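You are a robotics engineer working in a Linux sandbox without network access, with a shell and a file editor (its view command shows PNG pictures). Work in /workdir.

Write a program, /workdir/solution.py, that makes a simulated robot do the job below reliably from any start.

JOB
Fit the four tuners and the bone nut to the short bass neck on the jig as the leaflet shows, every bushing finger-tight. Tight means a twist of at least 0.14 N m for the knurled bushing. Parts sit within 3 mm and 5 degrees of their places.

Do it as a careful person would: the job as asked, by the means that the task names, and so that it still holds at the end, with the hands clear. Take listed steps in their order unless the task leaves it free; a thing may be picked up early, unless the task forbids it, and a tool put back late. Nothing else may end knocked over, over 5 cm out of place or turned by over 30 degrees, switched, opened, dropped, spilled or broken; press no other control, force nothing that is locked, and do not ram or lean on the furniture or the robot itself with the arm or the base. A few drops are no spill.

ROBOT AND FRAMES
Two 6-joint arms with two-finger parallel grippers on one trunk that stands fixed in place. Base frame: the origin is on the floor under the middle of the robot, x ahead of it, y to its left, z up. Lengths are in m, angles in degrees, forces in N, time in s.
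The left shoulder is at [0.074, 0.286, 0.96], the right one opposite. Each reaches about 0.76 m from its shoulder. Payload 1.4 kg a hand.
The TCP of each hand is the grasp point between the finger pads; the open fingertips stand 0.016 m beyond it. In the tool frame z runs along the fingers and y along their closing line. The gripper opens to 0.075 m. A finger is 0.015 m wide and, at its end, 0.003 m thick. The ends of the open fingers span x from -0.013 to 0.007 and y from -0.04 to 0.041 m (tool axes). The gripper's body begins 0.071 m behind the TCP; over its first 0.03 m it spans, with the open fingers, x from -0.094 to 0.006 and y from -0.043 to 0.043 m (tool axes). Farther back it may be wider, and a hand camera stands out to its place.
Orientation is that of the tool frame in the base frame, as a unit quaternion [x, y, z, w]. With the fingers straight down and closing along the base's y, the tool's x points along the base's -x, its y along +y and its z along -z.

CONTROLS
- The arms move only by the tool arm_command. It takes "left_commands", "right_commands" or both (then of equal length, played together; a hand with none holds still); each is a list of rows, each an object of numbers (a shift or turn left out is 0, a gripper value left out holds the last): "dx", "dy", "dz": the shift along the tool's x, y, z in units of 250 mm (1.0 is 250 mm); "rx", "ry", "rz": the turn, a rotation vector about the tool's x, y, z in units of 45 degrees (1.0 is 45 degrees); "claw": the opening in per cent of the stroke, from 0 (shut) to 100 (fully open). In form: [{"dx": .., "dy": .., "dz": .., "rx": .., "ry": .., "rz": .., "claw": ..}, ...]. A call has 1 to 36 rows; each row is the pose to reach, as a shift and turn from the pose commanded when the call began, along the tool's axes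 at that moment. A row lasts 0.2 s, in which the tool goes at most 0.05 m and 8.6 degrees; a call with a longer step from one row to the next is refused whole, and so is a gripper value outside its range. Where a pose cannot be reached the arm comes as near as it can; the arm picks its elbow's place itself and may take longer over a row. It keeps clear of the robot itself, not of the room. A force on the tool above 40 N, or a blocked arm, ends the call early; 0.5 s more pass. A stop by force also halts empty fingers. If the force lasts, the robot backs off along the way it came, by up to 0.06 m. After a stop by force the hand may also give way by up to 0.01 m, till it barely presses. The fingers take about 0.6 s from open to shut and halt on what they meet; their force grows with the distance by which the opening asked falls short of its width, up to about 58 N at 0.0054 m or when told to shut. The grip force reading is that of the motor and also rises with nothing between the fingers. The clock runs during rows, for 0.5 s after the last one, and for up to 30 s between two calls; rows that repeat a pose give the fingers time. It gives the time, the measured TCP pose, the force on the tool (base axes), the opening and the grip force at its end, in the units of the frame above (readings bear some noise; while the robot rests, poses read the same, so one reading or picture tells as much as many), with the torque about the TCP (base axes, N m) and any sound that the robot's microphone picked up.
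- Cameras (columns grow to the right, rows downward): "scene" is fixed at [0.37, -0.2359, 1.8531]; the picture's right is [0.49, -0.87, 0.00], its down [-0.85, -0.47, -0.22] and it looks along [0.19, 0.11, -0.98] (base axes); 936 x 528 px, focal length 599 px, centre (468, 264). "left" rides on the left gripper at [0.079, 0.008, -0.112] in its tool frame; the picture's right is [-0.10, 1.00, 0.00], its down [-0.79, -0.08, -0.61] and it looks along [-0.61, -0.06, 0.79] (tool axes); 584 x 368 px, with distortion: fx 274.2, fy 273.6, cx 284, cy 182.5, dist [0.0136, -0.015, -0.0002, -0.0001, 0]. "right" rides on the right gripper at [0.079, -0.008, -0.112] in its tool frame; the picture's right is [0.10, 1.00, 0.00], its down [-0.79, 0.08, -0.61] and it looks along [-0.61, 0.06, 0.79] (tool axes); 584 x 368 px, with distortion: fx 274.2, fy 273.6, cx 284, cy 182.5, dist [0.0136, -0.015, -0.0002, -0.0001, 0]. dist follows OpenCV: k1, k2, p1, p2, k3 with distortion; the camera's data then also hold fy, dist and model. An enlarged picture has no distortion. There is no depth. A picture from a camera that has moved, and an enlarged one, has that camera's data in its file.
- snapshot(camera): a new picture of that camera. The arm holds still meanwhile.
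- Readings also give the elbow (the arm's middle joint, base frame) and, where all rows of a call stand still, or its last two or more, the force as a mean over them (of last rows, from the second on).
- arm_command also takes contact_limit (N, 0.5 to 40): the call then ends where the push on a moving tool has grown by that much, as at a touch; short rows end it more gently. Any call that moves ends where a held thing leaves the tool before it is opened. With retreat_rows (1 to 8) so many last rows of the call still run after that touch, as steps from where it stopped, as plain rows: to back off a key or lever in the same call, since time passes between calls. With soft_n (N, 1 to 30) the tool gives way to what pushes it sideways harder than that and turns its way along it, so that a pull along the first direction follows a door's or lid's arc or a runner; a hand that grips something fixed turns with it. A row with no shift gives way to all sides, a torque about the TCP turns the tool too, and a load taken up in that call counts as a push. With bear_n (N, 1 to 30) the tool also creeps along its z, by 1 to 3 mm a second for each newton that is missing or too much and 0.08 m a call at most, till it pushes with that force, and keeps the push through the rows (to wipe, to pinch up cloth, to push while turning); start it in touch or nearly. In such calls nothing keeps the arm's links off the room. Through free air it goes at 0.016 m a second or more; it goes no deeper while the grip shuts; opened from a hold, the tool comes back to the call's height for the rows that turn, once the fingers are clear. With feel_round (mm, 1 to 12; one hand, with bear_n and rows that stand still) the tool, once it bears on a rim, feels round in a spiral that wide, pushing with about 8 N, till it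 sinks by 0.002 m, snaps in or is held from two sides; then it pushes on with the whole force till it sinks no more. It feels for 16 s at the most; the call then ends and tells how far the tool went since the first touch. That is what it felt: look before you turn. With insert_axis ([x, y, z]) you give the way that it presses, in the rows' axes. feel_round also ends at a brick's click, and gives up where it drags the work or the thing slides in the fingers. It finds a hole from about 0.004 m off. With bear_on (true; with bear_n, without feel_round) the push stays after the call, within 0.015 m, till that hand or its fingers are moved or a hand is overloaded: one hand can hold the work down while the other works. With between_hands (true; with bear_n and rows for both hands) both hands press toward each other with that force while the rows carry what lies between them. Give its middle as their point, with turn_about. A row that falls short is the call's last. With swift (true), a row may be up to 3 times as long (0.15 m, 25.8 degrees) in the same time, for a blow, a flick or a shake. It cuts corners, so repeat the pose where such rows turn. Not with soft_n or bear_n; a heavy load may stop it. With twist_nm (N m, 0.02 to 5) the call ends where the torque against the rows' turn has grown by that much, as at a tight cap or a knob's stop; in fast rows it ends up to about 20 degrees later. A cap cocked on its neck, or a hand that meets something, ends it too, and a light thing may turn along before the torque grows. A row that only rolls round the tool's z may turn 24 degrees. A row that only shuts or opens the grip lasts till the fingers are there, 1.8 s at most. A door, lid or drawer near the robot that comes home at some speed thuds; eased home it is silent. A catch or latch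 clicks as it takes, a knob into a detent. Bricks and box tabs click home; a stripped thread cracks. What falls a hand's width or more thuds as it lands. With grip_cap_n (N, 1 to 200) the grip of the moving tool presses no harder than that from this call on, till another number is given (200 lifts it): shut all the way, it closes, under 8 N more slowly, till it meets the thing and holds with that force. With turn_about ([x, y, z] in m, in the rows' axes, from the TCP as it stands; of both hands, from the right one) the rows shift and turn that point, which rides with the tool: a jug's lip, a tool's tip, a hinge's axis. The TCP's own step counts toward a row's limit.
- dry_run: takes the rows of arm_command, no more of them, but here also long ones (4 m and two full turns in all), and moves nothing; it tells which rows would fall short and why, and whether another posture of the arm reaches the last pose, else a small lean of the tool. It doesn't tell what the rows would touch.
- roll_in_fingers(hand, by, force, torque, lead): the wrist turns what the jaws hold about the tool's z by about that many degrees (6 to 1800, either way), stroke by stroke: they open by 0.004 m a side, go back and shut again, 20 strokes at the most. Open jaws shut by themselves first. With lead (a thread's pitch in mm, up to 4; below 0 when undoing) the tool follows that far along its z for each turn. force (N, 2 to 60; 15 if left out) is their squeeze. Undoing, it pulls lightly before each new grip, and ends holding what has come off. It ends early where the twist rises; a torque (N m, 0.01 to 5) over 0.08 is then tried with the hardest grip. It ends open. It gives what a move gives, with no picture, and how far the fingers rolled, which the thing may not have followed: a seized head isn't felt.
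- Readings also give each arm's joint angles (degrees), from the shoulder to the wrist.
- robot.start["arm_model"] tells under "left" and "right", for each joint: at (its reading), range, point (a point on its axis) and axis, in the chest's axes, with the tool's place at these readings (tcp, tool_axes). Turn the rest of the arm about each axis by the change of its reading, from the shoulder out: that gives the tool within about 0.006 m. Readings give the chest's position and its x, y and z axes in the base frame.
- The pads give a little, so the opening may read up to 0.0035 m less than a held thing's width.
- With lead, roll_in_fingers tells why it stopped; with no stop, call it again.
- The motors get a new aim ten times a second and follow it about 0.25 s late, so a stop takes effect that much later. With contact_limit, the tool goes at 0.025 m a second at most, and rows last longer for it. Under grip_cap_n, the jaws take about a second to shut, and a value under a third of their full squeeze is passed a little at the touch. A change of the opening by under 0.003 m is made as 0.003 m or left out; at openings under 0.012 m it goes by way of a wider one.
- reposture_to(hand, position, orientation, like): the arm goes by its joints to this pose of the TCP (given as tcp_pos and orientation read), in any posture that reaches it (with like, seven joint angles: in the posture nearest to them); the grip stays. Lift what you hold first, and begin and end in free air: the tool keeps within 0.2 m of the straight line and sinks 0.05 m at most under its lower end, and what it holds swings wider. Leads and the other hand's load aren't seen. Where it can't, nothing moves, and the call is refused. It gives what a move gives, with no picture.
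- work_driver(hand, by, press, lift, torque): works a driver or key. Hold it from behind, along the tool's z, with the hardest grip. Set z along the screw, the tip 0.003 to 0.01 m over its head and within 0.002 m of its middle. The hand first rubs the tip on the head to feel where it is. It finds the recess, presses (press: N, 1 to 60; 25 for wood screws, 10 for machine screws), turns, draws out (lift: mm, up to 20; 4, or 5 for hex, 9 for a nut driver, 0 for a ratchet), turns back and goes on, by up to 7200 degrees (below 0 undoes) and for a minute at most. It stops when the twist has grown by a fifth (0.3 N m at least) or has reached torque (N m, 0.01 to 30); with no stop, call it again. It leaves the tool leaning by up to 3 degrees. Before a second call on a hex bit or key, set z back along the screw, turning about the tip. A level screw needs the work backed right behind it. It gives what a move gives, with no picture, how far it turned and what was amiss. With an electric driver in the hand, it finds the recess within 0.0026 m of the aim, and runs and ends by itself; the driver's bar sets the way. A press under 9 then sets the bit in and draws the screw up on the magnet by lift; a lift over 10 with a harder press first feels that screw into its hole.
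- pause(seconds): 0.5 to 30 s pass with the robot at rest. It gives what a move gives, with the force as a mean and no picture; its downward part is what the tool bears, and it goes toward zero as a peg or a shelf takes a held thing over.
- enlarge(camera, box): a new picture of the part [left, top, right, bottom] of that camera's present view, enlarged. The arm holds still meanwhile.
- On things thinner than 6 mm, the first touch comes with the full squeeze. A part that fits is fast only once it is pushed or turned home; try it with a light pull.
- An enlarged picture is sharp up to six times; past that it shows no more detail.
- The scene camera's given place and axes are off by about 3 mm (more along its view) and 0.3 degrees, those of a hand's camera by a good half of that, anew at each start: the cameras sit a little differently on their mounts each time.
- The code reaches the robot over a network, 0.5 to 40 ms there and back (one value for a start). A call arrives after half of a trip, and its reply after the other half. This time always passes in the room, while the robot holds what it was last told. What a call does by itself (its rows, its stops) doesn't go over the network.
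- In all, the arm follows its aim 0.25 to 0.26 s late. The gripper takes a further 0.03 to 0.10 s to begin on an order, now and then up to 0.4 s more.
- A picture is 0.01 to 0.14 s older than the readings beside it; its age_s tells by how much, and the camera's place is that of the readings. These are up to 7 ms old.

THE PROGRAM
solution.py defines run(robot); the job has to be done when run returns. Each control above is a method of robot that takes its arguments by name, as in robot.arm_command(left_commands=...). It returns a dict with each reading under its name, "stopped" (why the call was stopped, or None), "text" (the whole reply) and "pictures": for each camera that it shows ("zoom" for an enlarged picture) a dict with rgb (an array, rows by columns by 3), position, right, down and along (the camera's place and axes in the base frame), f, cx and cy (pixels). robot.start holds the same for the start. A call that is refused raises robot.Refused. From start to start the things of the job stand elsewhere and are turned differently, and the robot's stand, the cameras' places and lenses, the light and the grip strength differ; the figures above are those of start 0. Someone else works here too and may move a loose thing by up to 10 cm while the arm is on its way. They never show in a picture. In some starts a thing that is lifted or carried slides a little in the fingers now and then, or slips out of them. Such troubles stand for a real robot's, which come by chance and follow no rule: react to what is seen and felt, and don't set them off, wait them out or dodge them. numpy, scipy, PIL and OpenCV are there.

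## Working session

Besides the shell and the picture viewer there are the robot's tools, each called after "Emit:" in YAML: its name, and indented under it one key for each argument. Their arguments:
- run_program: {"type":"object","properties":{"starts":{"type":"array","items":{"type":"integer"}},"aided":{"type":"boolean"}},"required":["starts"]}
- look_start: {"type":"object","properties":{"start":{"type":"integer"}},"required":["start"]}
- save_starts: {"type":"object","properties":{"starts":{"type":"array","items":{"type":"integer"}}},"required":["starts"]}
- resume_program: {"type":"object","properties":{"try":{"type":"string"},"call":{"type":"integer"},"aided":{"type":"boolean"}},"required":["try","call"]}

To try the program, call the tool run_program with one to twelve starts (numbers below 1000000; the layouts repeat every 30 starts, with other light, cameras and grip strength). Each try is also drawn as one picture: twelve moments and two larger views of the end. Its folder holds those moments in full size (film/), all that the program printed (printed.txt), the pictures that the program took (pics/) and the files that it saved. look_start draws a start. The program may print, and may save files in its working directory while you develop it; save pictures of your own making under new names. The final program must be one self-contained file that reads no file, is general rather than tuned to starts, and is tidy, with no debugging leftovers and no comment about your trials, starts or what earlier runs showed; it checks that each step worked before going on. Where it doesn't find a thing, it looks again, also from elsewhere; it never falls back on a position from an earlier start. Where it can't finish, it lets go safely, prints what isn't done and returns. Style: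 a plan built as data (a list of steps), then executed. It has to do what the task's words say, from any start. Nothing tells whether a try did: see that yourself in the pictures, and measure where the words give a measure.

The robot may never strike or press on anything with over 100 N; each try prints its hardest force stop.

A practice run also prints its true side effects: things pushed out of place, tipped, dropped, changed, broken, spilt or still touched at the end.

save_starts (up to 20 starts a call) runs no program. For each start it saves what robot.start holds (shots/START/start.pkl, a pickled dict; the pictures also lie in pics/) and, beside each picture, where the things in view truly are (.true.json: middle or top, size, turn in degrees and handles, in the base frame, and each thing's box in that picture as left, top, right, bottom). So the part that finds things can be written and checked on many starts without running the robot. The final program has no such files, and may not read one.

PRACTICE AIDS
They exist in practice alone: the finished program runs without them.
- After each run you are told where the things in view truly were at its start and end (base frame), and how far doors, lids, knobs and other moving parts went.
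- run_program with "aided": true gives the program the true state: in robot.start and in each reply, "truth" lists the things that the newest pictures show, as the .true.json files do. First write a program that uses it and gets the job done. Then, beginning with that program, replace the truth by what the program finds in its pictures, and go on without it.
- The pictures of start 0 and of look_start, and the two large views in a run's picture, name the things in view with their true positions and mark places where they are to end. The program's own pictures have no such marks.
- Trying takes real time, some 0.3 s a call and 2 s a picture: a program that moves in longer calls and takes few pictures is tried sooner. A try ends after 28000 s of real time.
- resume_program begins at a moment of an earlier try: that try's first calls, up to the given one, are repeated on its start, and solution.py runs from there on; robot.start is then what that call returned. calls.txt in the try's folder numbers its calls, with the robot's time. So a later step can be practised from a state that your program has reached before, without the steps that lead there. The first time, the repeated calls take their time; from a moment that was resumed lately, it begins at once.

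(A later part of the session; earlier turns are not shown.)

Emit:
run_program:
  starts: [7,8,1,12,4,11,5,10]

```text
start 7: the program ran to its end; ended at 634 s after 428 calls; force stops 0; side effects: none; picture: runs/034_start7/film.png
truly, at the start (base frame, m): short bass neck middle [0.484, 0.124, 0.755], turned -90.0 degrees; bone nut middle [0.42, 0.057, 0.745], turned 159.0 degrees; bass tuner middle [0.422, 0.477, 0.766], turned -70.0 degrees; washer middle [0.383, 0.09, 0.756], turned -90.0 degrees; bass tuner middle [0.37, 0.375, 0.766], turned -66.0 degrees; washer middle [0.383, 0.042, 0.756], turned -90.0 degrees; bass tuner middle [0.374, 0.266, 0.766], turned -35.0 degrees; washer middle [0.383, -0.006, 0.756], turned -90.0 degrees; bass tuner middle [0.382, 0.179, 0.766], turned -97.0 degrees; washer middle [0.383, -0.054, 0.756], turned -90.0 degrees; knurled bushing middle [0.33, -0.012, 0.744], turned -38.0 degrees; knurled bushing middle [0.473, -0.277, 0.744], turned -128.0 degrees; knurled bushing middle [0.516, -0.221, 0.744], turned 147.0 degrees; knurled bushing middle [0.401, -0.19, 0.744], turned -110.0 degrees; washer rest middle [0.383, -0.01, 0.747], turned -90.0 degrees
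truly, at the end (base frame, m): short bass neck middle [0.593, 0.101, 0.779], turned -90.0 degrees; bone nut middle [0.599, 0.185, 0.794], turned -90.0 degrees; bass tuner middle [0.63, 0.365, 0.784], turned -90.0 degrees; washer middle [0.61, 0.365, 0.787], turned -66.0 degrees; bass tuner middle [0.63, 0.23, 0.784], turned -90.0 degrees; washer middle [0.61, 0.32, 0.787], turned -38.0 degrees; bass tuner middle [0.63, 0.32, 0.784], turned -90.0 degrees; washer middle [0.61, 0.275, 0.787], turned -43.0 degrees; bass tuner middle [0.63, 0.275, 0.784], turned -90.0 degrees; washer middle [0.61, 0.23, 0.787], turned -78.0 degrees; knurled bushing middle [0.61, 0.365, 0.798], turned -40.0 degrees; knurled bushing middle [0.61, 0.23, 0.798], turned 40.0 degrees; knurled bushing middle [0.61, 0.32, 0.798], turned 144.0 degrees; knurled bushing middle [0.61, 0.275, 0.798], turned -112.0 degrees; valve middle [0.468, -0.495, 0.793], turned -90.0 degrees
the nut in its slot: the hand does not get to the nut

start 8: the program ran to its end; ended at 686 s after 442 calls; force stops 0; side effects: none; picture: runs/034_start8/film.png
truly, at the start (base frame, m): short bass neck middle [0.588, 0.102, 0.755], turned -90.0 degrees; bone nut middle [0.561, -0.253, 0.745], turned -69.0 degrees; bass tuner middle [0.55, 0.497, 0.766], turned -119.0 degrees; washer middle [0.507, 0.106, 0.756], turned -95.0 degrees; bass tuner middle [0.46, 0.212, 0.766], turned -142.0 degrees; washer middle [0.503, 0.058, 0.756], turned -95.0 degrees; bass tuner middle [0.433, 0.458, 0.766], turned 131.0 degrees; washer middle [0.499, 0.01, 0.756], turned -95.0 degrees; bass tuner middle [0.525, 0.209, 0.766], turned 1.0 degrees; washer middle [0.495, -0.038, 0.756], turned -95.0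 degrees; knurled bushing middle [0.505, -0.164, 0.744], turned -55.0 degrees; knurled bushing middle [0.425, 0.034, 0.744], turned -169.0 degrees; knurled bushing middle [0.54, -0.356, 0.744], turned -58.0 degrees; knurled bushing middle [0.43, -0.177, 0.744], turned 160.0 degrees; washer rest middle [0.499, 0.006, 0.747], turned -95.0 degrees
truly, at the end (base frame, m): short bass neck middle [0.69, 0.102, 0.779], turned -91.0 degrees; bone nut middle [0.698, 0.186, 0.794], turned -90.0 degrees; bass tuner middle [0.73, 0.365, 0.784], turned -90.0 degrees; washer middle [0.71, 0.365, 0.787], turned -37.0 degrees; bass tuner middle [0.73, 0.275, 0.784], turned -90.0 degrees; washer middle [0.711, 0.32, 0.787], turned -106.0 degrees; bass tuner middle [0.73, 0.23, 0.784], turned -90.0 degrees; washer middle [0.71, 0.275, 0.787], turned -63.0 degrees; bass tuner middle [0.73, 0.32, 0.784], turned -91.0 degrees; washer middle [0.709, 0.23, 0.787], turned -63.0 degrees; knurled bushing middle [0.71, 0.32, 0.798], turned -56.0 degrees; knurled bushing middle [0.71, 0.365, 0.798], turned -169.0 degrees; knurled bushing middle [0.71, 0.23, 0.798], turned 17.0 degrees; knurled bushing middle [0.71, 0.275, 0.798], turned 161.0 degrees
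bushing 4 on its post: the bushing is not where it was

start 1: the program ran to its end; ended at 648 s after 435 calls; force stops 0; side effects: none; picture: runs/034_start1/film.png
truly, at the start (base frame, m): short bass neck middle [0.529, 0.241, 0.754], turned -92.0 degrees; bone nut middle [0.488, -0.161, 0.745], turned 88.0 degrees; bass tuner middle [0.425, 0.506, 0.766], turned 176.0 degrees; washer middle [0.435, 0.116, 0.756], turned -90.0 degrees; bass tuner middle [0.426, 0.393, 0.766], turned -111.0 degrees; washer middle [0.436, 0.068, 0.756], turned -90.0 degrees; bass tuner middle [0.42, 0.318, 0.766], turned -69.0 degrees; washer middle [0.436, 0.02, 0.756], turned -90.0 degrees; bass tuner middle [0.416, 0.21, 0.766], turned 90.0 degrees; washer middle [0.436, -0.028, 0.756], turned -90.0 degrees; knurled bushing middle [0.407, -0.254, 0.744], turned 35.0 degrees; knurled bushing middle [0.504, -0.098, 0.744], turned -122.0 degrees; knurled bushing middle [0.375, -0.091, 0.744], turned 75.0 degrees; knurled bushing middle [0.642, -0.244, 0.744], turned 43.0 degrees; washer rest middle [0.436, 0.016, 0.747], turned -90.0 degrees; valve middle [0.518, -0.445, 0.793], turned -90.0 degrees
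truly, at the end (base frame, m): short bass neck middle [0.642, 0.151, 0.779], turned -90.0 degrees; bone nut middle [0.646, 0.235, 0.794], turned 90.0 degrees; bass tuner middle [0.68, 0.415, 0.784], turned -90.0 degrees; washer middle [0.66, 0.415, 0.787], turned -53.0 degrees; bass tuner middle [0.68, 0.28, 0.784], turned -90.0 degrees; washer middle [0.66, 0.37, 0.787], turned -49.0 degrees; bass tuner middle [0.68, 0.37, 0.784], turned -90.0 degrees; washer middle [0.66, 0.324, 0.787], turned -66.0 degrees; bass tuner middle [0.68, 0.325, 0.784], turned -90.0 degrees; washer middle [0.66, 0.279, 0.787], turned -61.0 degrees; knurled bushing middle [0.66, 0.28, 0.798], turned 34.0 degrees; knurled bushing middle [0.66, 0.415, 0.798], turned -121.0 degrees; knurled bushing middle [0.66, 0.37, 0.798], turned 75.0 degrees; knurled bushing middle [0.66, 0.325, 0.798], turned 46.0 degrees
tuner 1 in its pocket: the tuner is not where it was

start 12: the program ran to its end; ended at 758 s after 509 calls; force stops 1, the hardest at 40 N; side effects: none; picture: runs/034_start12/film.png
truly, at the start (base frame, m): short bass neck middle [0.589, 0.145, 0.755], turned -88.0 degrees; bone nut middle [0.514, -0.293, 0.745], turned -123.0 degrees; bass tuner middle [0.549, 0.526, 0.766], turned -157.0 degrees; washer middle [0.474, 0.149, 0.756], turned -94.0 degrees; bass tuner middle [0.428, 0.339, 0.766], turned -168.0 degrees; washer middle [0.471, 0.101, 0.756], turned -94.0 degrees; bass tuner middle [0.495, 0.392, 0.766], turned -7.0 degrees; washer middle [0.467, 0.053, 0.756], turned -94.0 degrees; bass tuner middle [0.493, 0.231, 0.766], turned 171.0 degrees; washer middle [0.464, 0.005, 0.756], turned -94.0 degrees; knurled bushing middle [0.546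, -0.216, 0.744], turned 134.0 degrees; knurled bushing middle [0.475, -0.178, 0.744], turned 27.0 degrees; knurled bushing middle [0.494, -0.118, 0.744], turned 111.0 degrees; knurled bushing middle [0.691, -0.194, 0.744], turned -137.0 degrees; valve middle [0.568, -0.445, 0.793], turned -90.0 degrees; valve holder middle [0.568, -0.445, 0.751], turned -90.0 degrees
truly, at the end (base frame, m): short bass neck middle [0.691, 0.152, 0.779], turned -91.0 degrees; bone nut middle [0.697, 0.235, 0.794], turned -91.0 degrees; bass tuner middle [0.73, 0.415, 0.784], turned -90.0 degrees; washer middle [0.711, 0.416, 0.787], turned -16.0 degrees; bass tuner middle [0.73, 0.28, 0.784], turned -90.0 degrees; washer middle [0.71, 0.37, 0.787], turned -46.0 degrees; bass tuner middle [0.73, 0.37, 0.784], turned -90.0 degrees; washer middle [0.71, 0.325, 0.787], turned -62.0 degrees; bass tuner middle [0.73, 0.325, 0.784], turned -90.0 degrees; washer middle [0.71, 0.28, 0.787], turned -69.0 degrees; knurled bushing middle [0.71, 0.28, 0.798], turned 134.0 degrees; knurled bushing middle [0.71, 0.325, 0.798], turned 26.0 degrees; knurled bushing middle [0.71, 0.415, 0.798], turned 101.0 degrees; knurled bushing middle [0.71, 0.37, 0.798], turned -139.0 degrees
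bushing 2 on its post: the bushing is not where it was
the nut in its slot: the left arm was stopped: stopped in row 3 (left hand): the force on the tool passed its limit at 40 N (the readings are from after the stop); the commanded pose is now the measured one

start 4: the program ran to its end; ended at 740 s after 465 calls; force stops 0; side effects: none; picture: runs/034_start4/film.png
truly, at the start (base frame, m): short bass neck middle [0.57, 0.182, 0.754], turned -89.0 degrees; bone nut middle [0.494, 0.219, 0.745], turned -71.0 degrees; bass tuner middle [0.534, 0.543, 0.766], turned -85.0 degrees; washer middle [0.442, 0.152, 0.756], turned -102.0 degrees; bass tuner middle [0.44, 0.391, 0.766], turned 84.0 degrees; washer middle [0.432, 0.105, 0.756], turned -102.0 degrees; bass tuner middle [0.43, 0.542, 0.766], turned -60.0 degrees; washer middle [0.423, 0.058, 0.756], turned -102.0 degrees; bass tuner middle [0.409, 0.256, 0.766], turned -168.0 degrees; washer middle [0.413, 0.011, 0.756], turned -102.0 degrees; knurled bushing middle [0.535, -0.224, 0.744], turned -17.0 degrees; knurled bushing middle [0.584, -0.182, 0.744], turned 131.0 degrees; knurled bushing middle [0.513, -0.355, 0.744], turned -90.0 degrees; knurled bushing middle [0.447, -0.145, 0.744], turned -5.0 degrees; washer rest middle [0.422, 0.054, 0.747], turned -102.0 degrees
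truly, at the end (base frame, m): short bass neck middle [0.643, 0.152, 0.779], turned -90.0 degrees; bone nut middle [0.647, 0.236, 0.794], turned -90.0 degrees; bass tuner middle [0.68, 0.415, 0.784], turned -90.0 degrees; washer middle [0.659, 0.415, 0.787], turned -56.0 degrees; bass tuner middle [0.68, 0.37, 0.784], turned -90.0 degrees; washer middle [0.66, 0.37, 0.787], turned -45.0 degrees; bass tuner middle [0.68, 0.28, 0.784], turned -90.0 degrees; washer middle [0.66, 0.325, 0.787], turned -53.0 degrees; bass tuner middle [0.68, 0.325, 0.784], turned -90.0 degrees; washer middle [0.659, 0.28, 0.787], turned -61.0 degrees; knurled bushing middle [0.66, 0.325, 0.798], turned -17.0 degrees; knurled bushing middle [0.66, 0.37, 0.798], turned 133.0 degrees; knurled bushing middle [0.66, 0.28, 0.798], turned -93.0 degrees; knurled bushing middle [0.66, 0.415, 0.798], turned -5.0 degrees

start 11: the program ran to its end; ended at 814 s after 513 calls; force stops 0; side effects: none; picture: runs/034_start11/film.png
truly, at the start (base frame, m): short bass neck middle [0.594, 0.093, 0.755], turned -87.0 degrees; bone nut middle [0.427, 0.047, 0.745], turned 143.0 degrees; bass tuner middle [0.48, 0.396, 0.766], turned 155.0 degrees; washer middle [0.482, 0.038, 0.756], turned -89.0 degrees; bass tuner middle [0.47, 0.291, 0.766], turned -105.0 degrees; washer middle [0.483, -0.01, 0.756], turned -89.0 degrees; bass tuner middle [0.441, 0.213, 0.766], turned -45.0 degrees; washer middle [0.483, -0.058, 0.756], turned -89.0 degrees; bass tuner middle [0.468, 0.117, 0.766], turned 134.0 degrees; washer middle [0.484, -0.106, 0.756], turned -89.0 degrees; knurled bushing middle [0.542, -0.281, 0.744], turned 121.0 degrees; knurled bushing middle [0.579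, -0.401, 0.744], turned 74.0 degrees; knurled bushing middle [0.491, -0.285, 0.744], turned -57.0 degrees; knurled bushing middle [0.437, -0.274, 0.744], turned -129.0 degrees; washer rest middle [0.483, -0.062, 0.747], turned -89.0 degrees; valve middle [0.568, -0.545, 0.793], turned -90.0 degrees
truly, at the end (base frame, m): short bass neck middle [0.693, 0.052, 0.779], turned -90.0 degrees; bone nut middle [0.699, 0.135, 0.794], turned 90.0 degrees; bass tuner middle [0.73, 0.315, 0.784], turned -91.0 degrees; washer middle [0.711, 0.315, 0.787], turned -36.0 degrees; bass tuner middle [0.73, 0.27, 0.784], turned -89.0 degrees; washer middle [0.711, 0.27, 0.787], turned -51.0 degrees; bass tuner middle [0.73, 0.18, 0.784], turned -90.0 degrees; washer middle [0.71, 0.225, 0.787], turned -63.0 degrees; bass tuner middle [0.73, 0.225, 0.784], turned -90.0 degrees; washer middle [0.71, 0.18, 0.787], turned -63.0 degrees; knurled bushing middle [0.71, 0.315, 0.798], turned 133.0 degrees; knurled bushing middle [0.71, 0.18, 0.798], turned 74.0 degrees; knurled bushing middle [0.71, 0.27, 0.798], turned -55.0 degrees; knurled bushing middle [0.71, 0.225, 0.798], turned -98.0 degrees

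start 5: the program ran to its end; ended at 920 s after 836 calls; force stops 1, the hardest at 40 N; side effects: none; picture: runs/034_start5/film.png
truly, at the start (base frame, m): short bass neck middle [0.526, 0.149, 0.755], turned -92.0 degrees; bone nut middle [0.425, -0.296, 0.745], turned -32.0 degrees; bass tuner middle [0.504, 0.544, 0.766], turned -15.0 degrees; washer middle [0.442, 0.158, 0.756], turned -94.0 degrees; bass tuner middle [0.413, 0.381, 0.766], turned -129.0 degrees; washer middle [0.439, 0.11, 0.756], turned -94.0 degrees; bass tuner middle [0.407, 0.29, 0.766], turned 167.0 degrees; washer middle [0.436, 0.062, 0.756], turned -94.0 degrees; bass tuner middle [0.372, 0.168, 0.766], turned 177.0 degrees; washer middle [0.433, 0.014, 0.756], turned -94.0 degrees; knurled bushing middle [0.392, -0.178, 0.744], turned -109.0 degrees; knurled bushing middle [0.424, -0.11, 0.744], turned -160.0 degrees; knurled bushing middle [0.548, -0.281, 0.744], turned -33.0 degrees; knurled bushing middle [0.66, -0.245, 0.744], turned -131.0 degrees; valve middle [0.518, -0.445, 0.793], turned -90.0 degrees; washer rest middle [0.436, 0.058, 0.747], turned -94.0 degrees
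truly, at the end (base frame, m): short bass neck middle [0.526, 0.149, 0.755], turned -92.0 degrees; bone nut middle [0.425, -0.296, 0.745], turned -32.0 degrees; bass tuner middle [0.616, 0.362, 0.767], turned 16.0 degrees; washer middle [0.442, 0.158, 0.756], turned -94.0 degrees; bass tuner middle [0.392, 0.385, 0.75], turned -21.0 degrees; washer middle [0.439, 0.11, 0.756], turned -94.0 degrees; bass tuner middle [0.68, 0.415, 0.784], turned -89.0 degrees; washer middle [0.436, 0.062, 0.756], turned -94.0 degrees; bass tuner middle [0.68, 0.37, 0.784], turned -90.0 degrees; washer middle [0.433, 0.014, 0.756], turned -94.0 degrees; knurled bushing middle [0.392, -0.178, 0.744], turned -109.0 degrees; knurled bushing middle [0.424, -0.11, 0.744], turned -160.0 degrees; knurled bushing middle [0.548, -0.281, 0.744], turned -33.0 degrees; knurled bushing middle [0.66, -0.245, 0.744], turned -131.0 degrees
tuner 1 in its pocket: the tuner does not go into its place
tuner 1 in its pocket: the tuner does not go into its place
tuner 1 in its pocket: the left arm was stopped: stopped in row 1 (left hand): the force on the tool passed its limit at 40 N (the readings are from after the stop); the commanded pose is now the measured one
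tuner 1 in its pocket: the tuner does not go into its place
tuner 3 in its pocket: no loose tuner is to be seen
tuner 3 in its pocket: no loose tuner is to be seen
tuner 3 in its pocket: no loose tuner is to be seen
tuner 3 in its pocket: no loose tuner is to be seen
tuner 3 in its pocket: no loose tuner is to be seen

start 10: the program ran to its end; ended at 632 s after 396 calls; force stops 0; side effects: none; picture: runs/034_start10/film.png
truly, at the start (base frame, m): short bass neck middle [0.547, 0.143, 0.755], turned -91.0 degrees; bone nut middle [0.398, -0.126, 0.745], turned -76.0 degrees; bass tuner middle [0.392, 0.199, 0.766], turned -83.0 degrees; washer middle [0.47, 0.192, 0.756], turned -91.0 degrees; bass tuner middle [0.395, 0.326, 0.766], turned -109.0 degrees; washer middle [0.469, 0.144, 0.756], turned -91.0 degrees; bass tuner middle [0.555, 0.544, 0.766], turned 102.0 degrees; washer middle [0.469, 0.096, 0.756], turned -91.0 degrees; bass tuner middle [0.45, 0.259, 0.766], turned -107.0 degrees; washer middle [0.468, 0.048, 0.756], turned -91.0 degrees; knurled bushing middle [0.432, -0.299, 0.744], turned -39.0 degrees; knurled bushing middle [0.412, 0.073, 0.744], turned -143.0 degrees; knurled bushing middle [0.447, -0.18, 0.744], turned -39.0 degrees; knurled bushing middle [0.639, -0.316, 0.744], turned -113.0 degrees; washer rest middle [0.469, 0.092, 0.747], turned -91.0 degrees
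truly, at the end (base frame, m): short bass neck middle [0.641, 0.151, 0.779], turned -91.0 degrees; bone nut middle [0.648, 0.234, 0.794], turned -91.0 degrees; bass tuner middle [0.68, 0.28, 0.784], turned -90.0 degrees; washer middle [0.661, 0.414, 0.787], turned -55.0 degrees; bass tuner middle [0.68, 0.325, 0.784], turned -90.0 degrees; washer middle [0.66, 0.37, 0.787], turned -45.0 degrees; bass tuner middle [0.68, 0.415, 0.784], turned -90.0 degrees; washer middle [0.659, 0.324, 0.787], turned -62.0 degrees; bass tuner middle [0.68, 0.37, 0.784], turned -90.0 degrees; washer middle [0.66, 0.28, 0.787], turned -68.0 degrees; knurled bushing middle [0.66, 0.28, 0.798], turned -41.0 degrees; knurled bushing middle [0.66, 0.415, 0.798], turned -150.0 degrees; knurled bushing middle [0.66, 0.37, 0.798], turned -41.0 degrees; knurled bushing middle [0.66, 0.325, 0.798], turned -109.0 degrees
```

```bash
cd /workdir; cut -c1-170 runs/034_start5/log.txt | head -150
```

```text
[0 0s] STEP tuner 1 in its pocket
[12 3s] SURVEY [('washer', 4), ('tuner', 4), ('bushing', 4), ('neck', 1), ('rest', 1), ('nut', 1)]
[12 3s] LEG tuner left 499,518 y87 l32 -> 656,412 y12 l32 w 11.8 tilt 0.0 last cost 0.6 cpu 2.1
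[14 18s] look l [-2.3 -0.9  1.3 -0.7 -4.2  1.5] q 0.74 n 1091 cpu 0.8 el 85/91 c -17
[16 21s] look l [ 0.2 -0.1  0.5 -0.1 -0.1  0.2] q 0.82 n 836 cpu 0.2 el 86/92 c -17
[18 24s] look l [-0.5 -0.7  0.2  0.1  0.1 -0. ] q 0.81 n 1019 cpu 0.3 el 89/95 c -17
[18 24s] LEG tuner left 499,517 y87 l40 -> 655,412 y12 l40 w 11.8 tilt 0.0 last cost 0.8 cpu 1.8
[20 30s] look l [ 1.1 -1.  -0.8 -0.1 -0.  -0. ] q 0.52 n 136 cpu 0.2 el 79/85 c -16
[20 30s]  refit tuner [-0.   0.4  0.  -0.   0.   0.6] q 0.50 n 133 at [-160.4  109.6    0. ]
[21 32s]  settle [-1.6  3.4  0.6  0.3 -0.   0.9] -> [-0.4  2.   0.8  0.   0.1  0.4] 1 steps 
[23 34s] look l [-0.3  2.2 -0.  -0.2 -0.3  0.1] q 0.61 n 175 cpu 0.2 el 79/86 c -17
[23 34s]  refit tuner [ 0.1 -0.   0.  -0.   0.   0.4] q 0.56 n 141 at [-160.3  109.6    0. ]
[27 38s]  settle [-3.4 -0.9 -7.7 -0.1  1.5  0.6] -> [ 0.  -0.7  0.6 -1.1 -0.   0.6] 4 steps 
[28 41s]  fingers 4.8 -> 11.0  35 N
[31 46s] look l [-1.3 -0.9  1.1  0.1 -0.   0. ] q 0.75 n 679 cpu 0.2 el 56/66 c -18
[31 46s]  refit tuner [-0.1 -0.   1.   0.2  0.4  0.3] q 0.54 n 125 at [-1.1  0.3 54.1]
[39 55s]  settle [ 10.2   1.4 -23.1   0.1  -2.5  -0.8] -> [-0.6 -1.  -3.9 -0.4 -0.1 -0.4] 8 steps 
[40 55s] look l [ 0.1 -0.3  0.7  0.1 -0.   0. ] q 0.72 n 667 cpu 0.2 el 55/66 c -18
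[40 55s]  refit tuner [-0.1 -0.1  0.   0.   0.2  0.2] q 0.52 n 122 at [ 4.3  1.4 35.6]
[44 60s]  settle [-0.4 -0.7 -4.6 -0.6 -0.3 -0.7] -> [ 0.4  0.4 -1.3 -0.8 -0.5 -0. ] 4 steps 
[45 60s] look l [-0.3  0.2 -0.5  0.1 -0.   0.1] q 0.73 n 685 cpu 0.2 el 56/67 c -19
[45 60s]  refit tuner [-0.2  0.1 -0.1  0.1  0.3 -0.1] q 0.57 n 124 at [ 1.9  0.4 31.8]
[45 60s]  settle [ 0.7  0.1 -0.8 -1.  -0.8  0. ]
[46 62s]  press [-0.5 -0.  -4.4 -0.1  0.4  0. ] of 13.8 F [-5.5, -0.2, 3.6] part [661.1 413.2  27.4]
[47 62s] look l [-0.   0.   0.6  0.  -0.   0. ] q 0.73 n 732 cpu 0.2 el 55/66 c -19
[47 62s]  refit tuner [-0.2 -0.  -0.1  0.   0.3  0.1] q 0.62 n 116 at [ 1.   0.3 27.9]
[49 64s] look l [ 0.2  0.1  0.3  0.  -0.   0. ] q 0.74 n 702 cpu 0.2 el 55/66 c -19
[49 64s]  refit tuner [-0.2 -0.  -0.1  0.1  0.5 -0.1] q 0.61 n 118 at [ 4.3  0.9 27.9]
[51 65s] look l [ 0.2 -0.1  0.4  0.  -0.   0. ] q 0.76 n 652 cpu 0.1 el 55/66 c -19
[51 65s]  refit tuner [-0.2  0.  -0.  -0.   0.2 -0. ] q 0.61 n 120 at [ 7.2  1.3 27.8]
[53 67s] look l [-0.7 -0.2 -1.   0.   0.  -0. ] q 0.74 n 672 cpu 0.1 el 54/66 c -20
[53 67s]  refit tuner [-0.2 -0.  -0.  -0.   0.3  0. ] q 0.62 n 118 at [ 6.6  0.9 28.9]
[57 72s]  settle [-5.9 -0.8  2.1 -1.3 -1.1 -0.1] -> [-0.1  0.7 -0.9 -0.5 -0.8 -0.2] 4 steps 
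[58 72s] look l [ 0.1 -0.4  0.5 -0.   0.  -0. ] q 0.73 n 673 cpu 0.2 el 58/69 c -20
[58 72s]  refit tuner [-0.3 -0.  -0.1  0.1  0.5  0.1] q 0.59 n 118 at [ 1.6 -0.7 32.4]
[59 73s]  settle [ 0.2  1.1 -1.4 -0.5 -1.3 -0.2] -> [ 0.3  0.3 -1.6 -0.7 -1.4 -0.4] 1 steps 
[60 73s] look l [-0.  -0.1  0.1  0.   0.  -0. ] q 0.75 n 664 cpu 0.2 el 58/69 c -20
[60 73s]  refit tuner [-0.2  0.  -0.  -0.   0.3 -0.1] q 0.61 n 118 at [ 1.4  0.1 32.7]
[60 73s]  settle [ 0.5  0.3 -1.7 -0.7 -1.7 -0.3]
[61 76s]  press [ 0.1  0.3 -4.7 -0.1  0.3  0. ] of 14.7 F [-5.5, -0.9, 3.2] part [661.2 413.2  28. ]
[62 76s] look l [-0.1 -0.2 -0.1  0.   0.  -0. ] q 0.73 n 724 cpu 0.1 el 58/69 c -20
[62 76s]  refit tuner [-0.2 -0.  -0.1 -0.   0.5 -0.1] q 0.64 n 120 at [ 1.   0.1 27.8]
[64 77s] look l [ 0.1  0.4  0.   0.  -0.   0. ] q 0.75 n 704 cpu 0.2 el 58/69 c -20
[64 77s]  refit tuner [-0.1 -0.   0.  -0.   0.2  0. ] q 0.67 n 121 at [ 2.9  0.  27.7]
[66 78s] look l [ 0.3 -0.1  0.4 -0.  -0.   0. ] q 0.75 n 641 cpu 0.1 el 57/68 c -20
[66 78s]  refit tuner [-0.  -0.   0.  -0.   0.1  0.1] q 0.61 n 125 at [ 8.3  0.9 27.5]
[68 80s] look l [-0.3 -0.2 -0.4 -0.   0.  -0. ] q 0.74 n 656 cpu 0.2 el 57/69 c -20
[68 80s]  refit tuner [-0.1  0.  -0.1  0.1  0.1  0.2] q 0.61 n 125 at [ 4.5  0.1 32.3]
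[69 82s]  settle [-0.7  0.6 -1.3 -0.8 -2.1 -0.5] -> [-0.1  0.6 -1.3 -0.1 -0.8 -0.1] 1 steps 
[70 82s] look l [-0.1 -0.1 -0.3  0.   0.   0. ] q 0.74 n 653 cpu 0.2 el 61/71 c -20
[70 82s]  refit tuner [-0.1  0.   0.  -0.   0.   0.1] q 0.60 n 124 at [ 3.7  0.1 32. ]
[70 82s]  settle [ 0.   0.7 -1.  -0.  -0.8 -0.2]
[71 84s]  press [-0.7 -0.4 -4.8 -0.1  0.4 -0. ] of 14.0 F [-3.7, -1.6, 2.7] part [662.6 412.5  27.2]
[72 84s] look l [0.1 0.2 0.2 0.  0.  0. ] q 0.73 n 717 cpu 0.2 el 60/71 c -20
[72 84s]  refit tuner [-0.   0.   0.   0.   0.  -0.1] q 0.61 n 127 at [ 2.8 -0.2 27.4]
[74 85s] look l [0.1 0.1 0.2 0.  0.  0. ] q 0.76 n 691 cpu 0.2 el 60/71 c -20
[74 85s]  refit tuner [-0.1 -0.   0.   0.   0.1 -0. ] q 0.61 n 129 at [ 4.3  0.3 27.5]
[76 87s] look l [ 0.1  0.   0.3 -0.  -0.   0. ] q 0.75 n 665 cpu 0.2 el 60/71 c -20
[76 87s]  refit tuner [ 0.  -0.   0.  -0.  -0.1  0. ] q 0.60 n 126 at [ 7.6  0.4 27.5]
[78 88s] look l [-0.2 -0.1 -0.4 -0.   0.   0. ] q 0.77 n 646 cpu 0.1 el 60/71 c -20
[78 88s]  refit tuner [-0.1 -0.1 -0.  -0.   0.1  0.2] q 0.57 n 126 at [ 6.3  0.  33.5]
[81 92s]  settle [-5.1  0.2 -2.5 -0.  -0.5 -0.2] -> [ 0.3  0.5 -1.1 -0.4 -0.6  0.1] 3 steps 
[82 92s] look l [-0.2  0.3 -0.4  0.   0.  -0. ] q 0.74 n 712 cpu 0.2 el 63/74 c -20
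[82 92s]  refit tuner [-0.1  0.1 -0.   0.1  0.1 -0.2] q 0.59 n 129 at [ 0.   0.1 31.7]
[82 92s]  settle [ 0.6  0.1 -0.7 -0.5 -0.7  0.3]
[83 94s]  press [-0.9 -0.  -4.8 -0.1  0.4  0. ] of 13.7 F [-3.5, -0.8, 1.9] part [658.8 412.9  26.8]
[84 94s] look l [ 0.1  0.1  0.2  0.  -0.  -0. ] q 0.74 n 705 cpu 0.2 el 63/74 c -20
[84 94s]  refit tuner [ 0.  -0.   0.1 -0.  -0.1 -0.1] q 0.62 n 128 at [-0.9  0.1 27.1]
[86 96s] look l [ 0.1  0.   0.1 -0.  -0.   0. ] q 0.74 n 709 cpu 0.2 el 64/74 c -20
[86 96s]  refit tuner [ 0.  -0.   0.  -0.  -0.1 -0.1] q 0.62 n 126 at [ 1.1  0.1 27.3]
[88 97s] look l [ 0.2 -0.6  0.5 -0.  -0.  -0. ] q 0.75 n 721 cpu 0.2 el 64/74 c -20
[88 97s]  refit tuner [-0.  -0.   0.  -0.   0.   0.2] q 0.59 n 129 at [ 6.3  0.5 27.2]
[90 99s] look l [-0.3 -0.5 -0.5 -0.   0.  -0. ] q 0.76 n 661 cpu 0.2 el 64/74 c -21
[90 99s]  refit tuner [ 0.1 -0.1  0.  -0.  -0.1  0.4] q 0.57 n 127 at [ 5.7  0.  37.1]
[93 102s]  settle [ 0.6  1.2 -6.1 -0.5  0.5 -0.1] -> [-0.4  0.3 -2.9 -0.7  0.6 -0.4] 3 steps 
[94 102s] look l [-0.   0.3 -0.1  0.   0.   0. ] q 0.77 n 629 cpu 0.2 el 63/74 c -21
[94 102s]  refit tuner [-0.   0.  -0.   0.   0.   0.1] q 0.56 n 125 at [ 5.6  1.1 33.7]
[94 102s]  settle [-0.4 -0.1 -2.7 -0.8  0.6 -0.5]
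[95 105s]  press [-1.2  0.  -4.9 -0.1  0.5  0. ] of 15.7 F [-4.1, -1.1, 3.7] part [664.1 414.   28.8]
[96 105s] look l [ 0.   0.1  0.1  0.   0.  -0. ] q 0.76 n 710 cpu 0.2 el 63/74 c -21
[96 105s]  refit tuner [-0.1  0.1 -0.   0.   0.1 -0.2] q 0.58 n 126 at [ 4.1  1.2 28.9]
[98 106s] look l [ 0.1 -0.3  0.3  0.  -0.  -0. ] q 0.76 n 664 cpu 0.2 el 63/74 c -21
[98 106s]  refit tuner [-0.  -0.   0.   0.  -0.   0.1] q 0.59 n 126 at [ 7.   2.1 28.8]
[100 108s] look l [ 0.2  0.   0.2  0.  -0.   0. ] q 0.75 n 646 cpu 0.2 el 63/74 c -21
[100 108s]  refit tuner [-0.1  0.  -1.1  0.   0.1  0.1] q 0.55 n 125 at [ 9.2  2.2 27. ]
[102 109s] look l [-0.2 -0.1 -0.3  0.   0.   0. ] q 0.77 n 640 cpu 0.2 el 63/74 c -21
[102 109s]  refit tuner [-0.1 -0.   1.3 -0.1  0.4  0.3] q 0.53 n 121 at [ 8.5  2.  34.3]
[107 115s]  settle [-8.  -1.9 -3.3 -0.9  0.7 -0.9] -> [-0.5  0.9  1.8 -0.4  0.2  0.1] 5 steps 
[108 115s] look l [-0.2  0.4 -0.2  0.   0.  -0. ] q 0.75 n 700 cpu 0.2 el 66/76 c -21
[108 115s]  refit tuner [-0.1  0.   0.  -0.1  0.2 -0.2] q 0.58 n 120 at [-1.1 -0.7 29. ]
[108 115s]  settle [-0.2  0.5  2.  -0.4 -0.   0.3]
[109 117s]  press [ 2.   0.5 -1.5  0.  -0.1  0. ] of 11.0 F [-4.5, -0.9, 3.4] part [660.9 412.7  27.5]
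[110 117s] look l [-0.1  0.2  0.2 -0.  -0.   0. ] q 0.73 n 688 cpu 0.2 el 65/75 c -21
[110 117s]  refit tuner [-0.1 -0.   0.  -0.   0.1 -0.1] q 0.60 n 120 at [ 0.9  0.1 27.6]
[112 119s] look l [ 0.1  0.2  0.   0.  -0.   0. ] q 0.75 n 695 cpu 0.2 el 66/76 c -21
[112 119s]  refit tuner [-0.1 -0.  -0.1 -0.   0.2 -0. ] q 0.58 n 125 at [ 2.8  0.6 27.7]
[114 120s] look l [ 0.2  0.   0.3 -0.  -0.  -0. ] q 0.73 n 697 cpu 0.2 el 65/76 c -21
[114 120s]  refit tuner [-0.1  0.  -0.   0.   0.2 -0. ] q 0.58 n 126 at [ 6.   0.7 27.4]
[115 122s] PRINT tuner 1 in its pocket: the tuner does not go into its place
[117 125s] look l [ 0.5  0.5  0.  -0.1 -0.1 -0. ] q 0.65 n 33 cpu 0.1 el 84/92 c -21
[117 125s]  refit tuner [-0.   0.1  0.1  0.  -0.   0.3] q 0.47 n 125 at [-158.9  106.5   16.2]
[119 128s]  settle [ 6.   5.4 -1.2  1.6 -2.   0.5] -> [ 0.2  0.4  2.   0.4 -0.3 -0.7] 2 steps 
[120 130s]  press [-3.3 -1.5 -9.8 -0.4  1.1  0. ] of 13.0 F [-1.2, -0.6, 2.8] part [501.6 522.4   3.2]
[121 131s]  fingers 27.0 -> 27.1  0 N
[133 139s] SURVEY [('washer', 4), ('tuner', 4), ('bushing', 4), ('neck', 1), ('rest', 1), ('nut', 1)]
[133 139s] LEG tuner left 500,518 y75 l44 -> 654,413 y-0 l44 w 11.8 tilt 0.0 last cost 0.9 cpu 2.1
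[135 153s] look l [ 0.9 -2.  -0.8 -0.2  0.3 -0.2] q 0.51 n 140 cpu 0.2 el 91/98 c -19
[135 153s]  refit tuner [-0.   0.2 -0.   0.   0.   0.1] q 0.53 n 132 at [-158.1  111.2    0. ]
[135 153s]  settle [ 0.5  2.1  2.8  0.5 -0.2  0.2]
[137 155s] look l [-0.2  2.1 -0.6 -0.3 -0.3  0. ] q 0.54 n 179 cpu 0.2 el 91/98 c -20
[137 155s]  refit tuner [ 0.1 -0.1 -0.  -0.  -0.   0.3] q 0.52 n 136 at [-158.   111.1    0. ]
[140 159s]  settle [-3.4 -2.  -8.3  0.2  1.5  0.2] -> [-0.6 -0.  -0.6  0.7  0.6  0.4] 3 steps 
[141 162s]  fingers 4.8 -> 11.0  35 N
[144 166s] look l [-0.5  0.5 -0.3  0.3 -0.1  0.2] q 0.77 n 673 cpu 0.2 el 60/71 c -21
[144 166s]  refit tuner [0.  0.1 1.1 0.  0.1 0.2] q 0.58 n 109 at [-3.4  1.6 49.9]
[146 169s]  settle [ 11.5   0.3 -18.9   0.4  -2.2  -0.9] -> [-0.3 -0.5  0.7  0.2  0.4 -0.1] 2 steps 
[147 169s] look l [-0.4 -0.5 -0.1  0.1  0.1  0. ] q 0.76 n 719 cpu 0.3 el 60/71 c -21
[147 169s]  refit tuner [-0.1  0.1  0.2 -0.   0.1 -0.1] q 0.54 n 107 at [ 1.9  0.5 30.4]
[147 169s]  settle [ 0.2 -0.   0.6  0.2  0.2 -0. ]
[148 172s]  press [ 1.4  0.5 -3.2  0.1 -0.3  0. ] of 12.4 F [-3.8, -0.2, 4.1] part [663.4 413.9  27.2]
[149 172s] look l [ 0.3 -0.1  0.6  0.1 -0.   0. ] q 0.75 n 706 cpu 0.3 el 60/71 c -21
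[149 172s]  refit tuner [-0.1 -0.  -0.  -0.1  0.2 -0.2] q 0.54 n 108 at [ 3.7  0.9 27.9]
[151 173s] look l [ 0.2 -0.1  0.4  0.  -0.   0. ] q 0.75 n 712 cpu 0.4 el 60/71 c -21
[151 173s]  refit tuner [-0.   0.   0.   0.   0.  -0.2] q 0.53 n 108 at [ 6.2  1.5 27.9]
[153 175s] look l [ 0.3  0.1  0.3  0.  -0.   0. ] q 0.74 n 710 cpu 0.3 el 60/71 c -21
[153 175s]  refit tuner [-0.1  0.1 -0.  -0.   0.1  0.1] q 0.52 n 113 at [ 9.8  2.1 27.8]
[155 176s] look l [-0.4 -0.2 -0.5  0.   0.   0. ] q 0.74 n 708 cpu 0.3 el 60/71 c -21
[155 176s]  refit tuner [-0.  -0.  -0.  -0.   0.1  0.1] q 0.53 n 109 at [ 7.5  1.5 28.6]
[157 179s]  settle [-6.9 -1.4  2.4 -0.1  1.   0.1] -> [-0.5 -0.3  2.3  0.1 -0.5  0.2] 2 steps 
[158 179s] look l [-0.1  0.  -0.   0.   0.  -0. ] q 0.76 n 725 cpu 0.2 el 59/71 c -21
[158 179s]  refit tuner [-0.1 -0.1 -0.1 -0.1  0.3 -0. ] q 0.55 n 108 at [ 0.9  0.4 28.5]
[158 179s]  settle [-0.3 -0.3  2.5  0.2 -0.8  0.3]
[159 182s]  press [ 0.7  0.2 -0.3  0.  -0.2  0. ] of 10.5 F [-3.4, -0.9, 2.3] part [661.6 413.6  28.2]
[160 182s] look l [ 0.2  0.1  0.1  0.  -0.  -0. ] q 0.75 n 721 cpu 0.3 el 59/71 c -21
[160 182s]  refit tuner [-0.2 -0.1 -0.  -0.   0.3  0.1] q 0.56 n 110 at [ 1.7  0.8 28.4]
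[162 183s] look l [ 0.2  0.1  0.2  0.  -0.   0. ] q 0.75 n 714 cpu 0.3 el 59/71 c -21
[162 183s]  refit tuner [-0.1  0.1  0.   0.1  0.1  0. ] q 0.57 n 110 at [ 4.1  1.5 28. ]
[164 185s] look l [ 0.2  0.1  0.2 -0.  -0.   0. ] q 0.75 n 714 cpu 0.3 el 59/70 c -21
[164 185s]  refit tuner [-0.   0.1  0.1  0.1  0.  -0. ] q 0.55 n 113 at [ 7.7  2.1 27.9]
[166 186s] look l [-0.5 -0.2 -0.4 -0.   0.   0. ] q 0.75 n 715 cpu 0.3 el 59/70 c -21
[166 186s]  refit tuner [-0.1 -0.1 -0.1 -0.1  0.2  0.1] q 0.56 n 109 at [ 4.7  1.3 28.6]
[167 188s]  settle [-2.2 -0.7  2.4 -0.  -0.7  0. ] -> [ 0.6  0.4  0.2  0.1 -1.4 -0. ] 1 steps 
[168 188s] look l [-0.2  0.1 -0.1 -0.   0.   0. ] q 0.74 n 719 cpu 0.2 el 59/71 c -21
[168 188s]  refit tuner [-0.1 -0.  -0.  -0.   0.2  0. ] q 0.56 n 108 at [ 2.4  0.4 30.7]
[168 188s]  settle [ 0.8  0.3  0.3  0.2 -1.5 -0.1]
[169 190s]  press [ 0.9  0.2 -2.4  0.  -0.   0. ] of 12.7 F [-4.8, -1.9, 3.8] part [663.3 413.5  28.2]
[170 190s] look l [ 0.1  0.1  0.1 -0.  -0.   0. ] q 0.74 n 718 cpu 0.2 el 58/70 c -21
[170 190s]  refit tuner [-0.1  0.  -0.  -0.   0.2  0.2] q 0.58 n 109 at [ 3.3  0.7 28.3]
[172 192s] look l [ 0.1  0.1  0.2  0.  -0.   0. ] q 0.75 n 699 cpu 0.2 el 58/70 c -21
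[172 192s]  refit tuner [-0.1  0.   0.   0.1  0.1 -0.1] q 0.55 n 110 at [ 6.3  1.6 28. ]
```

```bash
cd /workdir; grep -n "STEP the nut" runs/034_start12/log.txt; awk '/STEP the nut/{f=1} f' runs/034_start12/log.txt | cut -c1-200 | head -70
```

```text
348:[369 575s] STEP the nut in its slot
[369 575s] STEP the nut in its slot
[369 575s] LEG nut right 512,-291 y-33 l24 -> 447,-120 y-0 l24 w 4.8 tilt 0 stage cost 4.4 cpu 0.2
[372 586s] look r [ 0.5 -0.2  0.4 -0.   0.   0. ] q 0.69 n 164 cpu 0.2 el 96/96 c -1
[372 586s]  refit nut [-0.3  0.4 -0.   0.  -0.   0.3] q 0.86 n 52 at [-197.4 -710.9   -0. ]
[373 588s]  settle [ 1.   3.3  3.9 -0.2 -0.4  0.5] -> [ 1.1 -0.4  3.9 -0.2 -0.4  0. ] 1 steps 
[375 589s] look r [ 0.1  0.4  0.   0.  -0.   0. ] q 0.67 n 144 cpu 0.2 el 96/96 c -1
[375 589s]  refit nut [-0.3 -0.1  0.  -0.  -0.  -0.4] q 0.79 n 52 at [-197.7 -711.    -0. ]
[376 591s]  settle [-2.8 -0.6 -7.7 -0.3  0.8 -0.4] -> [ 0.7  0.   0.3 -0.2 -0.1  0.4] 1 steps 
[377 593s]  fingers 0.0 -> 4.0  30 N
[380 597s] look r [ 0.2 -0.2 -0.3 -0.   0.1 -0. ] q 0.79 n 412 cpu 0.4 el 107/106 c -1
[380 597s]  refit nut [ 0.   0.2  0.1  0.1  0.  -0. ] q 0.65 n 32 at [-264.3 -537.3   18.3]
[381 598s]  settle [ 9.4  1.7 -3.3  0.8 -2.1 -0.1] -> [ 1.3 -0.1 -1.6  0.6 -0.2  0.1] 1 steps 
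[382 600s]  press [ -7.7  -3.1 -17.2  -1.1   2.2   0.2] of 16.6 F [-1.2, -0.5, -0.1] part [ 446.8 -119.7   -0.7]
[383 602s]  fingers 20.0 -> 19.9  0 N
[385 605s] LEG nut left 441,-120 y0 l44 -> 696,239 y-0 l44 w 4.8 tilt 0.0 last cost 0.9 cpu 0.1
[388 617s] look l [-0.7 -1.4 -1.4 -0.   0.1 -0.2] q 0.76 n 570 cpu 0.5 el 66/69 c -8
[388 617s]  refit nut [ 0.2 -0.2  0.  -0.   0.  -0.4] q 0.54 n 46 at [-265.2 -539.6   -0. ]
[389 619s]  settle [ 3.3 -0.   6.3 -0.6 -0.7  0.4] -> [ 0.9  0.9 -0.8 -0.   0.3 -0.3] 1 steps 
[391 620s] look l [ 0.1  0.2  0.3 -0.   0.   0. ] q 0.71 n 581 cpu 0.5 el 66/69 c -8
[391 620s]  refit nut [-0.1 -0.3 -0.  -0.  -0.   0.1] q 0.51 n 39 at [-265.3 -539.9   -0. ]
[396 626s]  settle [-0.5  3.  -9.3  0.6  0.8 -0.2] -> [-0.3  0.6 -0.8  1.1 -1.2  0.2] 5 steps 
[397 629s]  fingers 0.0 -> 4.0  30 N
[400 634s] look l [ 0.   1.5  0.9 -0.1 -0.1  0.1] q 0.73 n 471 cpu 0.5 el 44/51 c -8
[400 634s]  refit nut [0. 0. 0. 0. 0. 0.] q 0.22 n 27 at [ -12.3 -176.3   81.2]
[400 634s]  refit nut [0. 0. 0. 0. 0. 0.] q 0.31 n 29 at [ -12.3 -176.3   81.2]
[401 636s]  settle [  8.8  -4.7 -22.2   0.1  -1.5  -0.4] -> [ 0.  -0.1  0.1  1.2  0.6  0.4] 1 steps 
[402 636s] look l [ 0.1 -0.3  0.1  0.   0.  -0. ] q 0.77 n 479 cpu 0.5 el 44/51 c -8
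[402 636s]  refit nut [-0.  -0.2  0.4 -0.1  0.1  0. ] q 0.36 n 27 at [  -8.4 -180.7   59.3]
[402 636s]  settle [ 0.1  0.3 -0.3  1.3  0.5  0.4]
[403 639s]  press [-1.5 -0.1 -6.9  0.1  0.6 -0. ] of 11.3 F [-4.7, 0.8, 2.9] part [703.4 237.8  52.4]
[404 639s] look l [ 0.4 -0.   0.5 -0.  -0.  -0. ] q 0.76 n 499 cpu 0.5 el 44/51 c -8
[404 639s]  refit nut [-0.  -0.1  0.1 -0.   0.  -0. ] q 0.43 n 27 at [  -9.7 -180.9   53. ]
[406 640s] look l [ 0.1 -0.2  0.1  0.  -0.  -0. ] q 0.75 n 491 cpu 0.5 el 44/51 c -8
[406 640s]  refit nut [ 0. -0.  0.  0. -0.  0.] q 0.41 n 26 at [  -8.6 -180.7   53.2]
[408 642s] look l [ 0.2 -0.1  0.4  0.  -0.  -0. ] q 0.74 n 491 cpu 0.5 el 44/51 c -8
[408 642s]  refit nut [ 0.  0.  0.  0. -0. -0.] q 0.41 n 26 at [  -6.8 -181.1   53.1]
[410 644s] look l [-0.4 -0.2 -0.7 -0.   0.  -0. ] q 0.75 n 478 cpu 0.5 el 44/51 c -8
[410 644s]  refit nut [ 0.  0.  0.  0. -0. -0.] q 0.41 n 26 at [  -8.3 -180.8   60.2]
[410 644s]  settle [ 0.2  0.4 -1.2  1.2  0.4  0.4]
[411 647s]  press [-1.5  0.2 -7.   0.1  0.7 -0. ] of 12.2 F [-3.1, 1.1, 1.8] part [703.5 238.   53.1]
[412 647s] look l [ 0.  -0.1 -0.   0.  -0.  -0. ] q 0.76 n 494 cpu 0.2 el 44/50 c -8
[412 647s]  refit nut [ 0. -0.  0.  0. -0. -0.] q 0.43 n 26 at [ -10.  -180.7   53.2]
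[414 648s] look l [ 0.2 -0.1  0.3 -0.  -0.  -0. ] q 0.75 n 502 cpu 0.2 el 44/50 c -8
[414 648s]  refit nut [ 0.  0.  0.  0. -0.  0.] q 0.42 n 26 at [  -9.7 -180.8   53. ]
[416 650s] look l [ 0.2 -0.4  0.3  0.  -0.  -0. ] q 0.75 n 481 cpu 0.2 el 44/51 c -8
[416 650s]  refit nut [ 0.  0. -0.  0. -0.  0.] q 0.41 n 26 at [  -6.4 -180.8   53.2]
[418 651s] look l [-0.5 -0.3 -0.6  0.   0.  -0. ] q 0.76 n 475 cpu 0.2 el 44/50 c -8
[418 651s]  refit nut [ 0. -0.  0. -0. -0.  0.] q 0.40 n 25 at [  -7.9 -180.6   59.1]
[418 651s]  settle [-0.4  0.2 -0.1  1.1  0.6  0.4]
[419 654s]  press [-1.6  0.2 -5.7  0.1  0.6  0. ] of 11.1 F [-3.1, -0.1, 1.8] part [703.8 238.2  53.4]
[420 654s] look l [-0.  -0.1 -0.1  0.  -0.  -0. ] q 0.74 n 493 cpu 0.2 el 44/51 c -8
[420 654s]  refit nut [ 0. -0.  0.  0. -0.  0.] q 0.45 n 25 at [  -9.8 -180.5   53.3]
[422 655s] look l [ 0.1 -0.1  0.3 -0.  -0.  -0. ] q 0.75 n 501 cpu 0.3 el 44/51 c -8
[422 655s]  refit nut [ 0.  0.  0.  0. -0. -0.] q 0.44 n 25 at [  -9.3 -180.6   53. ]
[424 656s] look l [ 0.1 -0.3  0.5  0.  -0.  -0. ] q 0.76 n 473 cpu 0.3 el 44/50 c -8
[424 656s]  refit nut [ 0.  0. -0.  0. -0. -0.] q 0.44 n 25 at [  -5.4 -180.7   53. ]
[426 658s] look l [-0.4 -0.4 -0.6  0.   0.  -0. ] q 0.75 n 485 cpu 0.3 el 44/51 c -8
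[426 658s]  refit nut [ 0. -0.  0. -0. -0.  0.] q 0.41 n 25 at [  -7.  -180.4   58.2]
[427 660s]  settle [-1.6  0.1  0.8  1.   1.   0.4] -> [-0.8  0.1  2.1  1.   0.9  0.4] 1 steps 
[428 660s] look l [ 0.1 -0.2  0.2 -0.  -0.  -0. ] q 0.75 n 480 cpu 0.2 el 44/51 c -8
[428 660s]  refit nut [ 0.  0.  0.  0. -0. -0.] q 0.38 n 25 at [  -8.1 -180.5   57. ]
[428 660s]  settle [-0.8  0.3  2.   0.9  0.9  0.4]
[429 662s]  press [-0.9  0.1 -3.5  0.   0.3  0. ] of 9.0 F [-0.5, 0.8, 1.4] part [704.4 238.2  53.5]
[430 662s] look l [ 0.1 -0.1 -0.1 -0.  -0.  -0. ] q 0.74 n 490 cpu 0.2 el 45/51 c -8
[430 662s]  refit nut [ 0.   0.   0.1  0.   0.  -0. ] q 0.44 n 25 at [  -9.  -180.5   53.4]
[432 664s] look l [ 0.2  0.1  0.3 -0.  -0.   0. ] q 0.76 n 504 cpu 0.3 el 45/51 c -8
[432 664s]  refit nut [ 0.  0.  0.  0. -0. -0.] q 0.47 n 24 at [  -8.3 -180.7   53.2]
[434 665s] look l [ 0.2 -0.2  0.5  0.  -0.  -0. ] q 0.75 n 485 cpu 0.2 el 44/51 c -8
[434 665s]  refit nut [ 0.  0. -0.  0. -0.  0.] q 0.45 n 24 at [  -6.3 -180.5   52.9]
[436 667s] look l [-0.4 -0.  -0.6  0.   0.  -0. ] q 0.77 n 475 cpu 0.2 el 44/51 c -8
```

```bash
cd /workdir/dev; cat show.py; python show.py 034_start5 2 2 - 0 23 31 47 62
```

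```text
"""show.py RUN cols k crop|- bare calls..."""
from lib import *
L=log(sys.argv[1]);cols=int(sys.argv[2]);k=int(sys.argv[3]);crop=None if sys.argv[4]=='-' else list(map(int,sys.argv[4].split(',')));want=list(map(int,sys.argv[6:]))
E=[e for e in L if e['view'] and e['n'] in want]
mont([shown(e,k,crop if e['arm'] else None,int(sys.argv[5])) if e['arm'] else cv2.resize(shown(e,1,None,int(sys.argv[5])),(584,330)) for e in E],'/tmp/a.png',cols,labels=[str(e['n']) for e in E])
```

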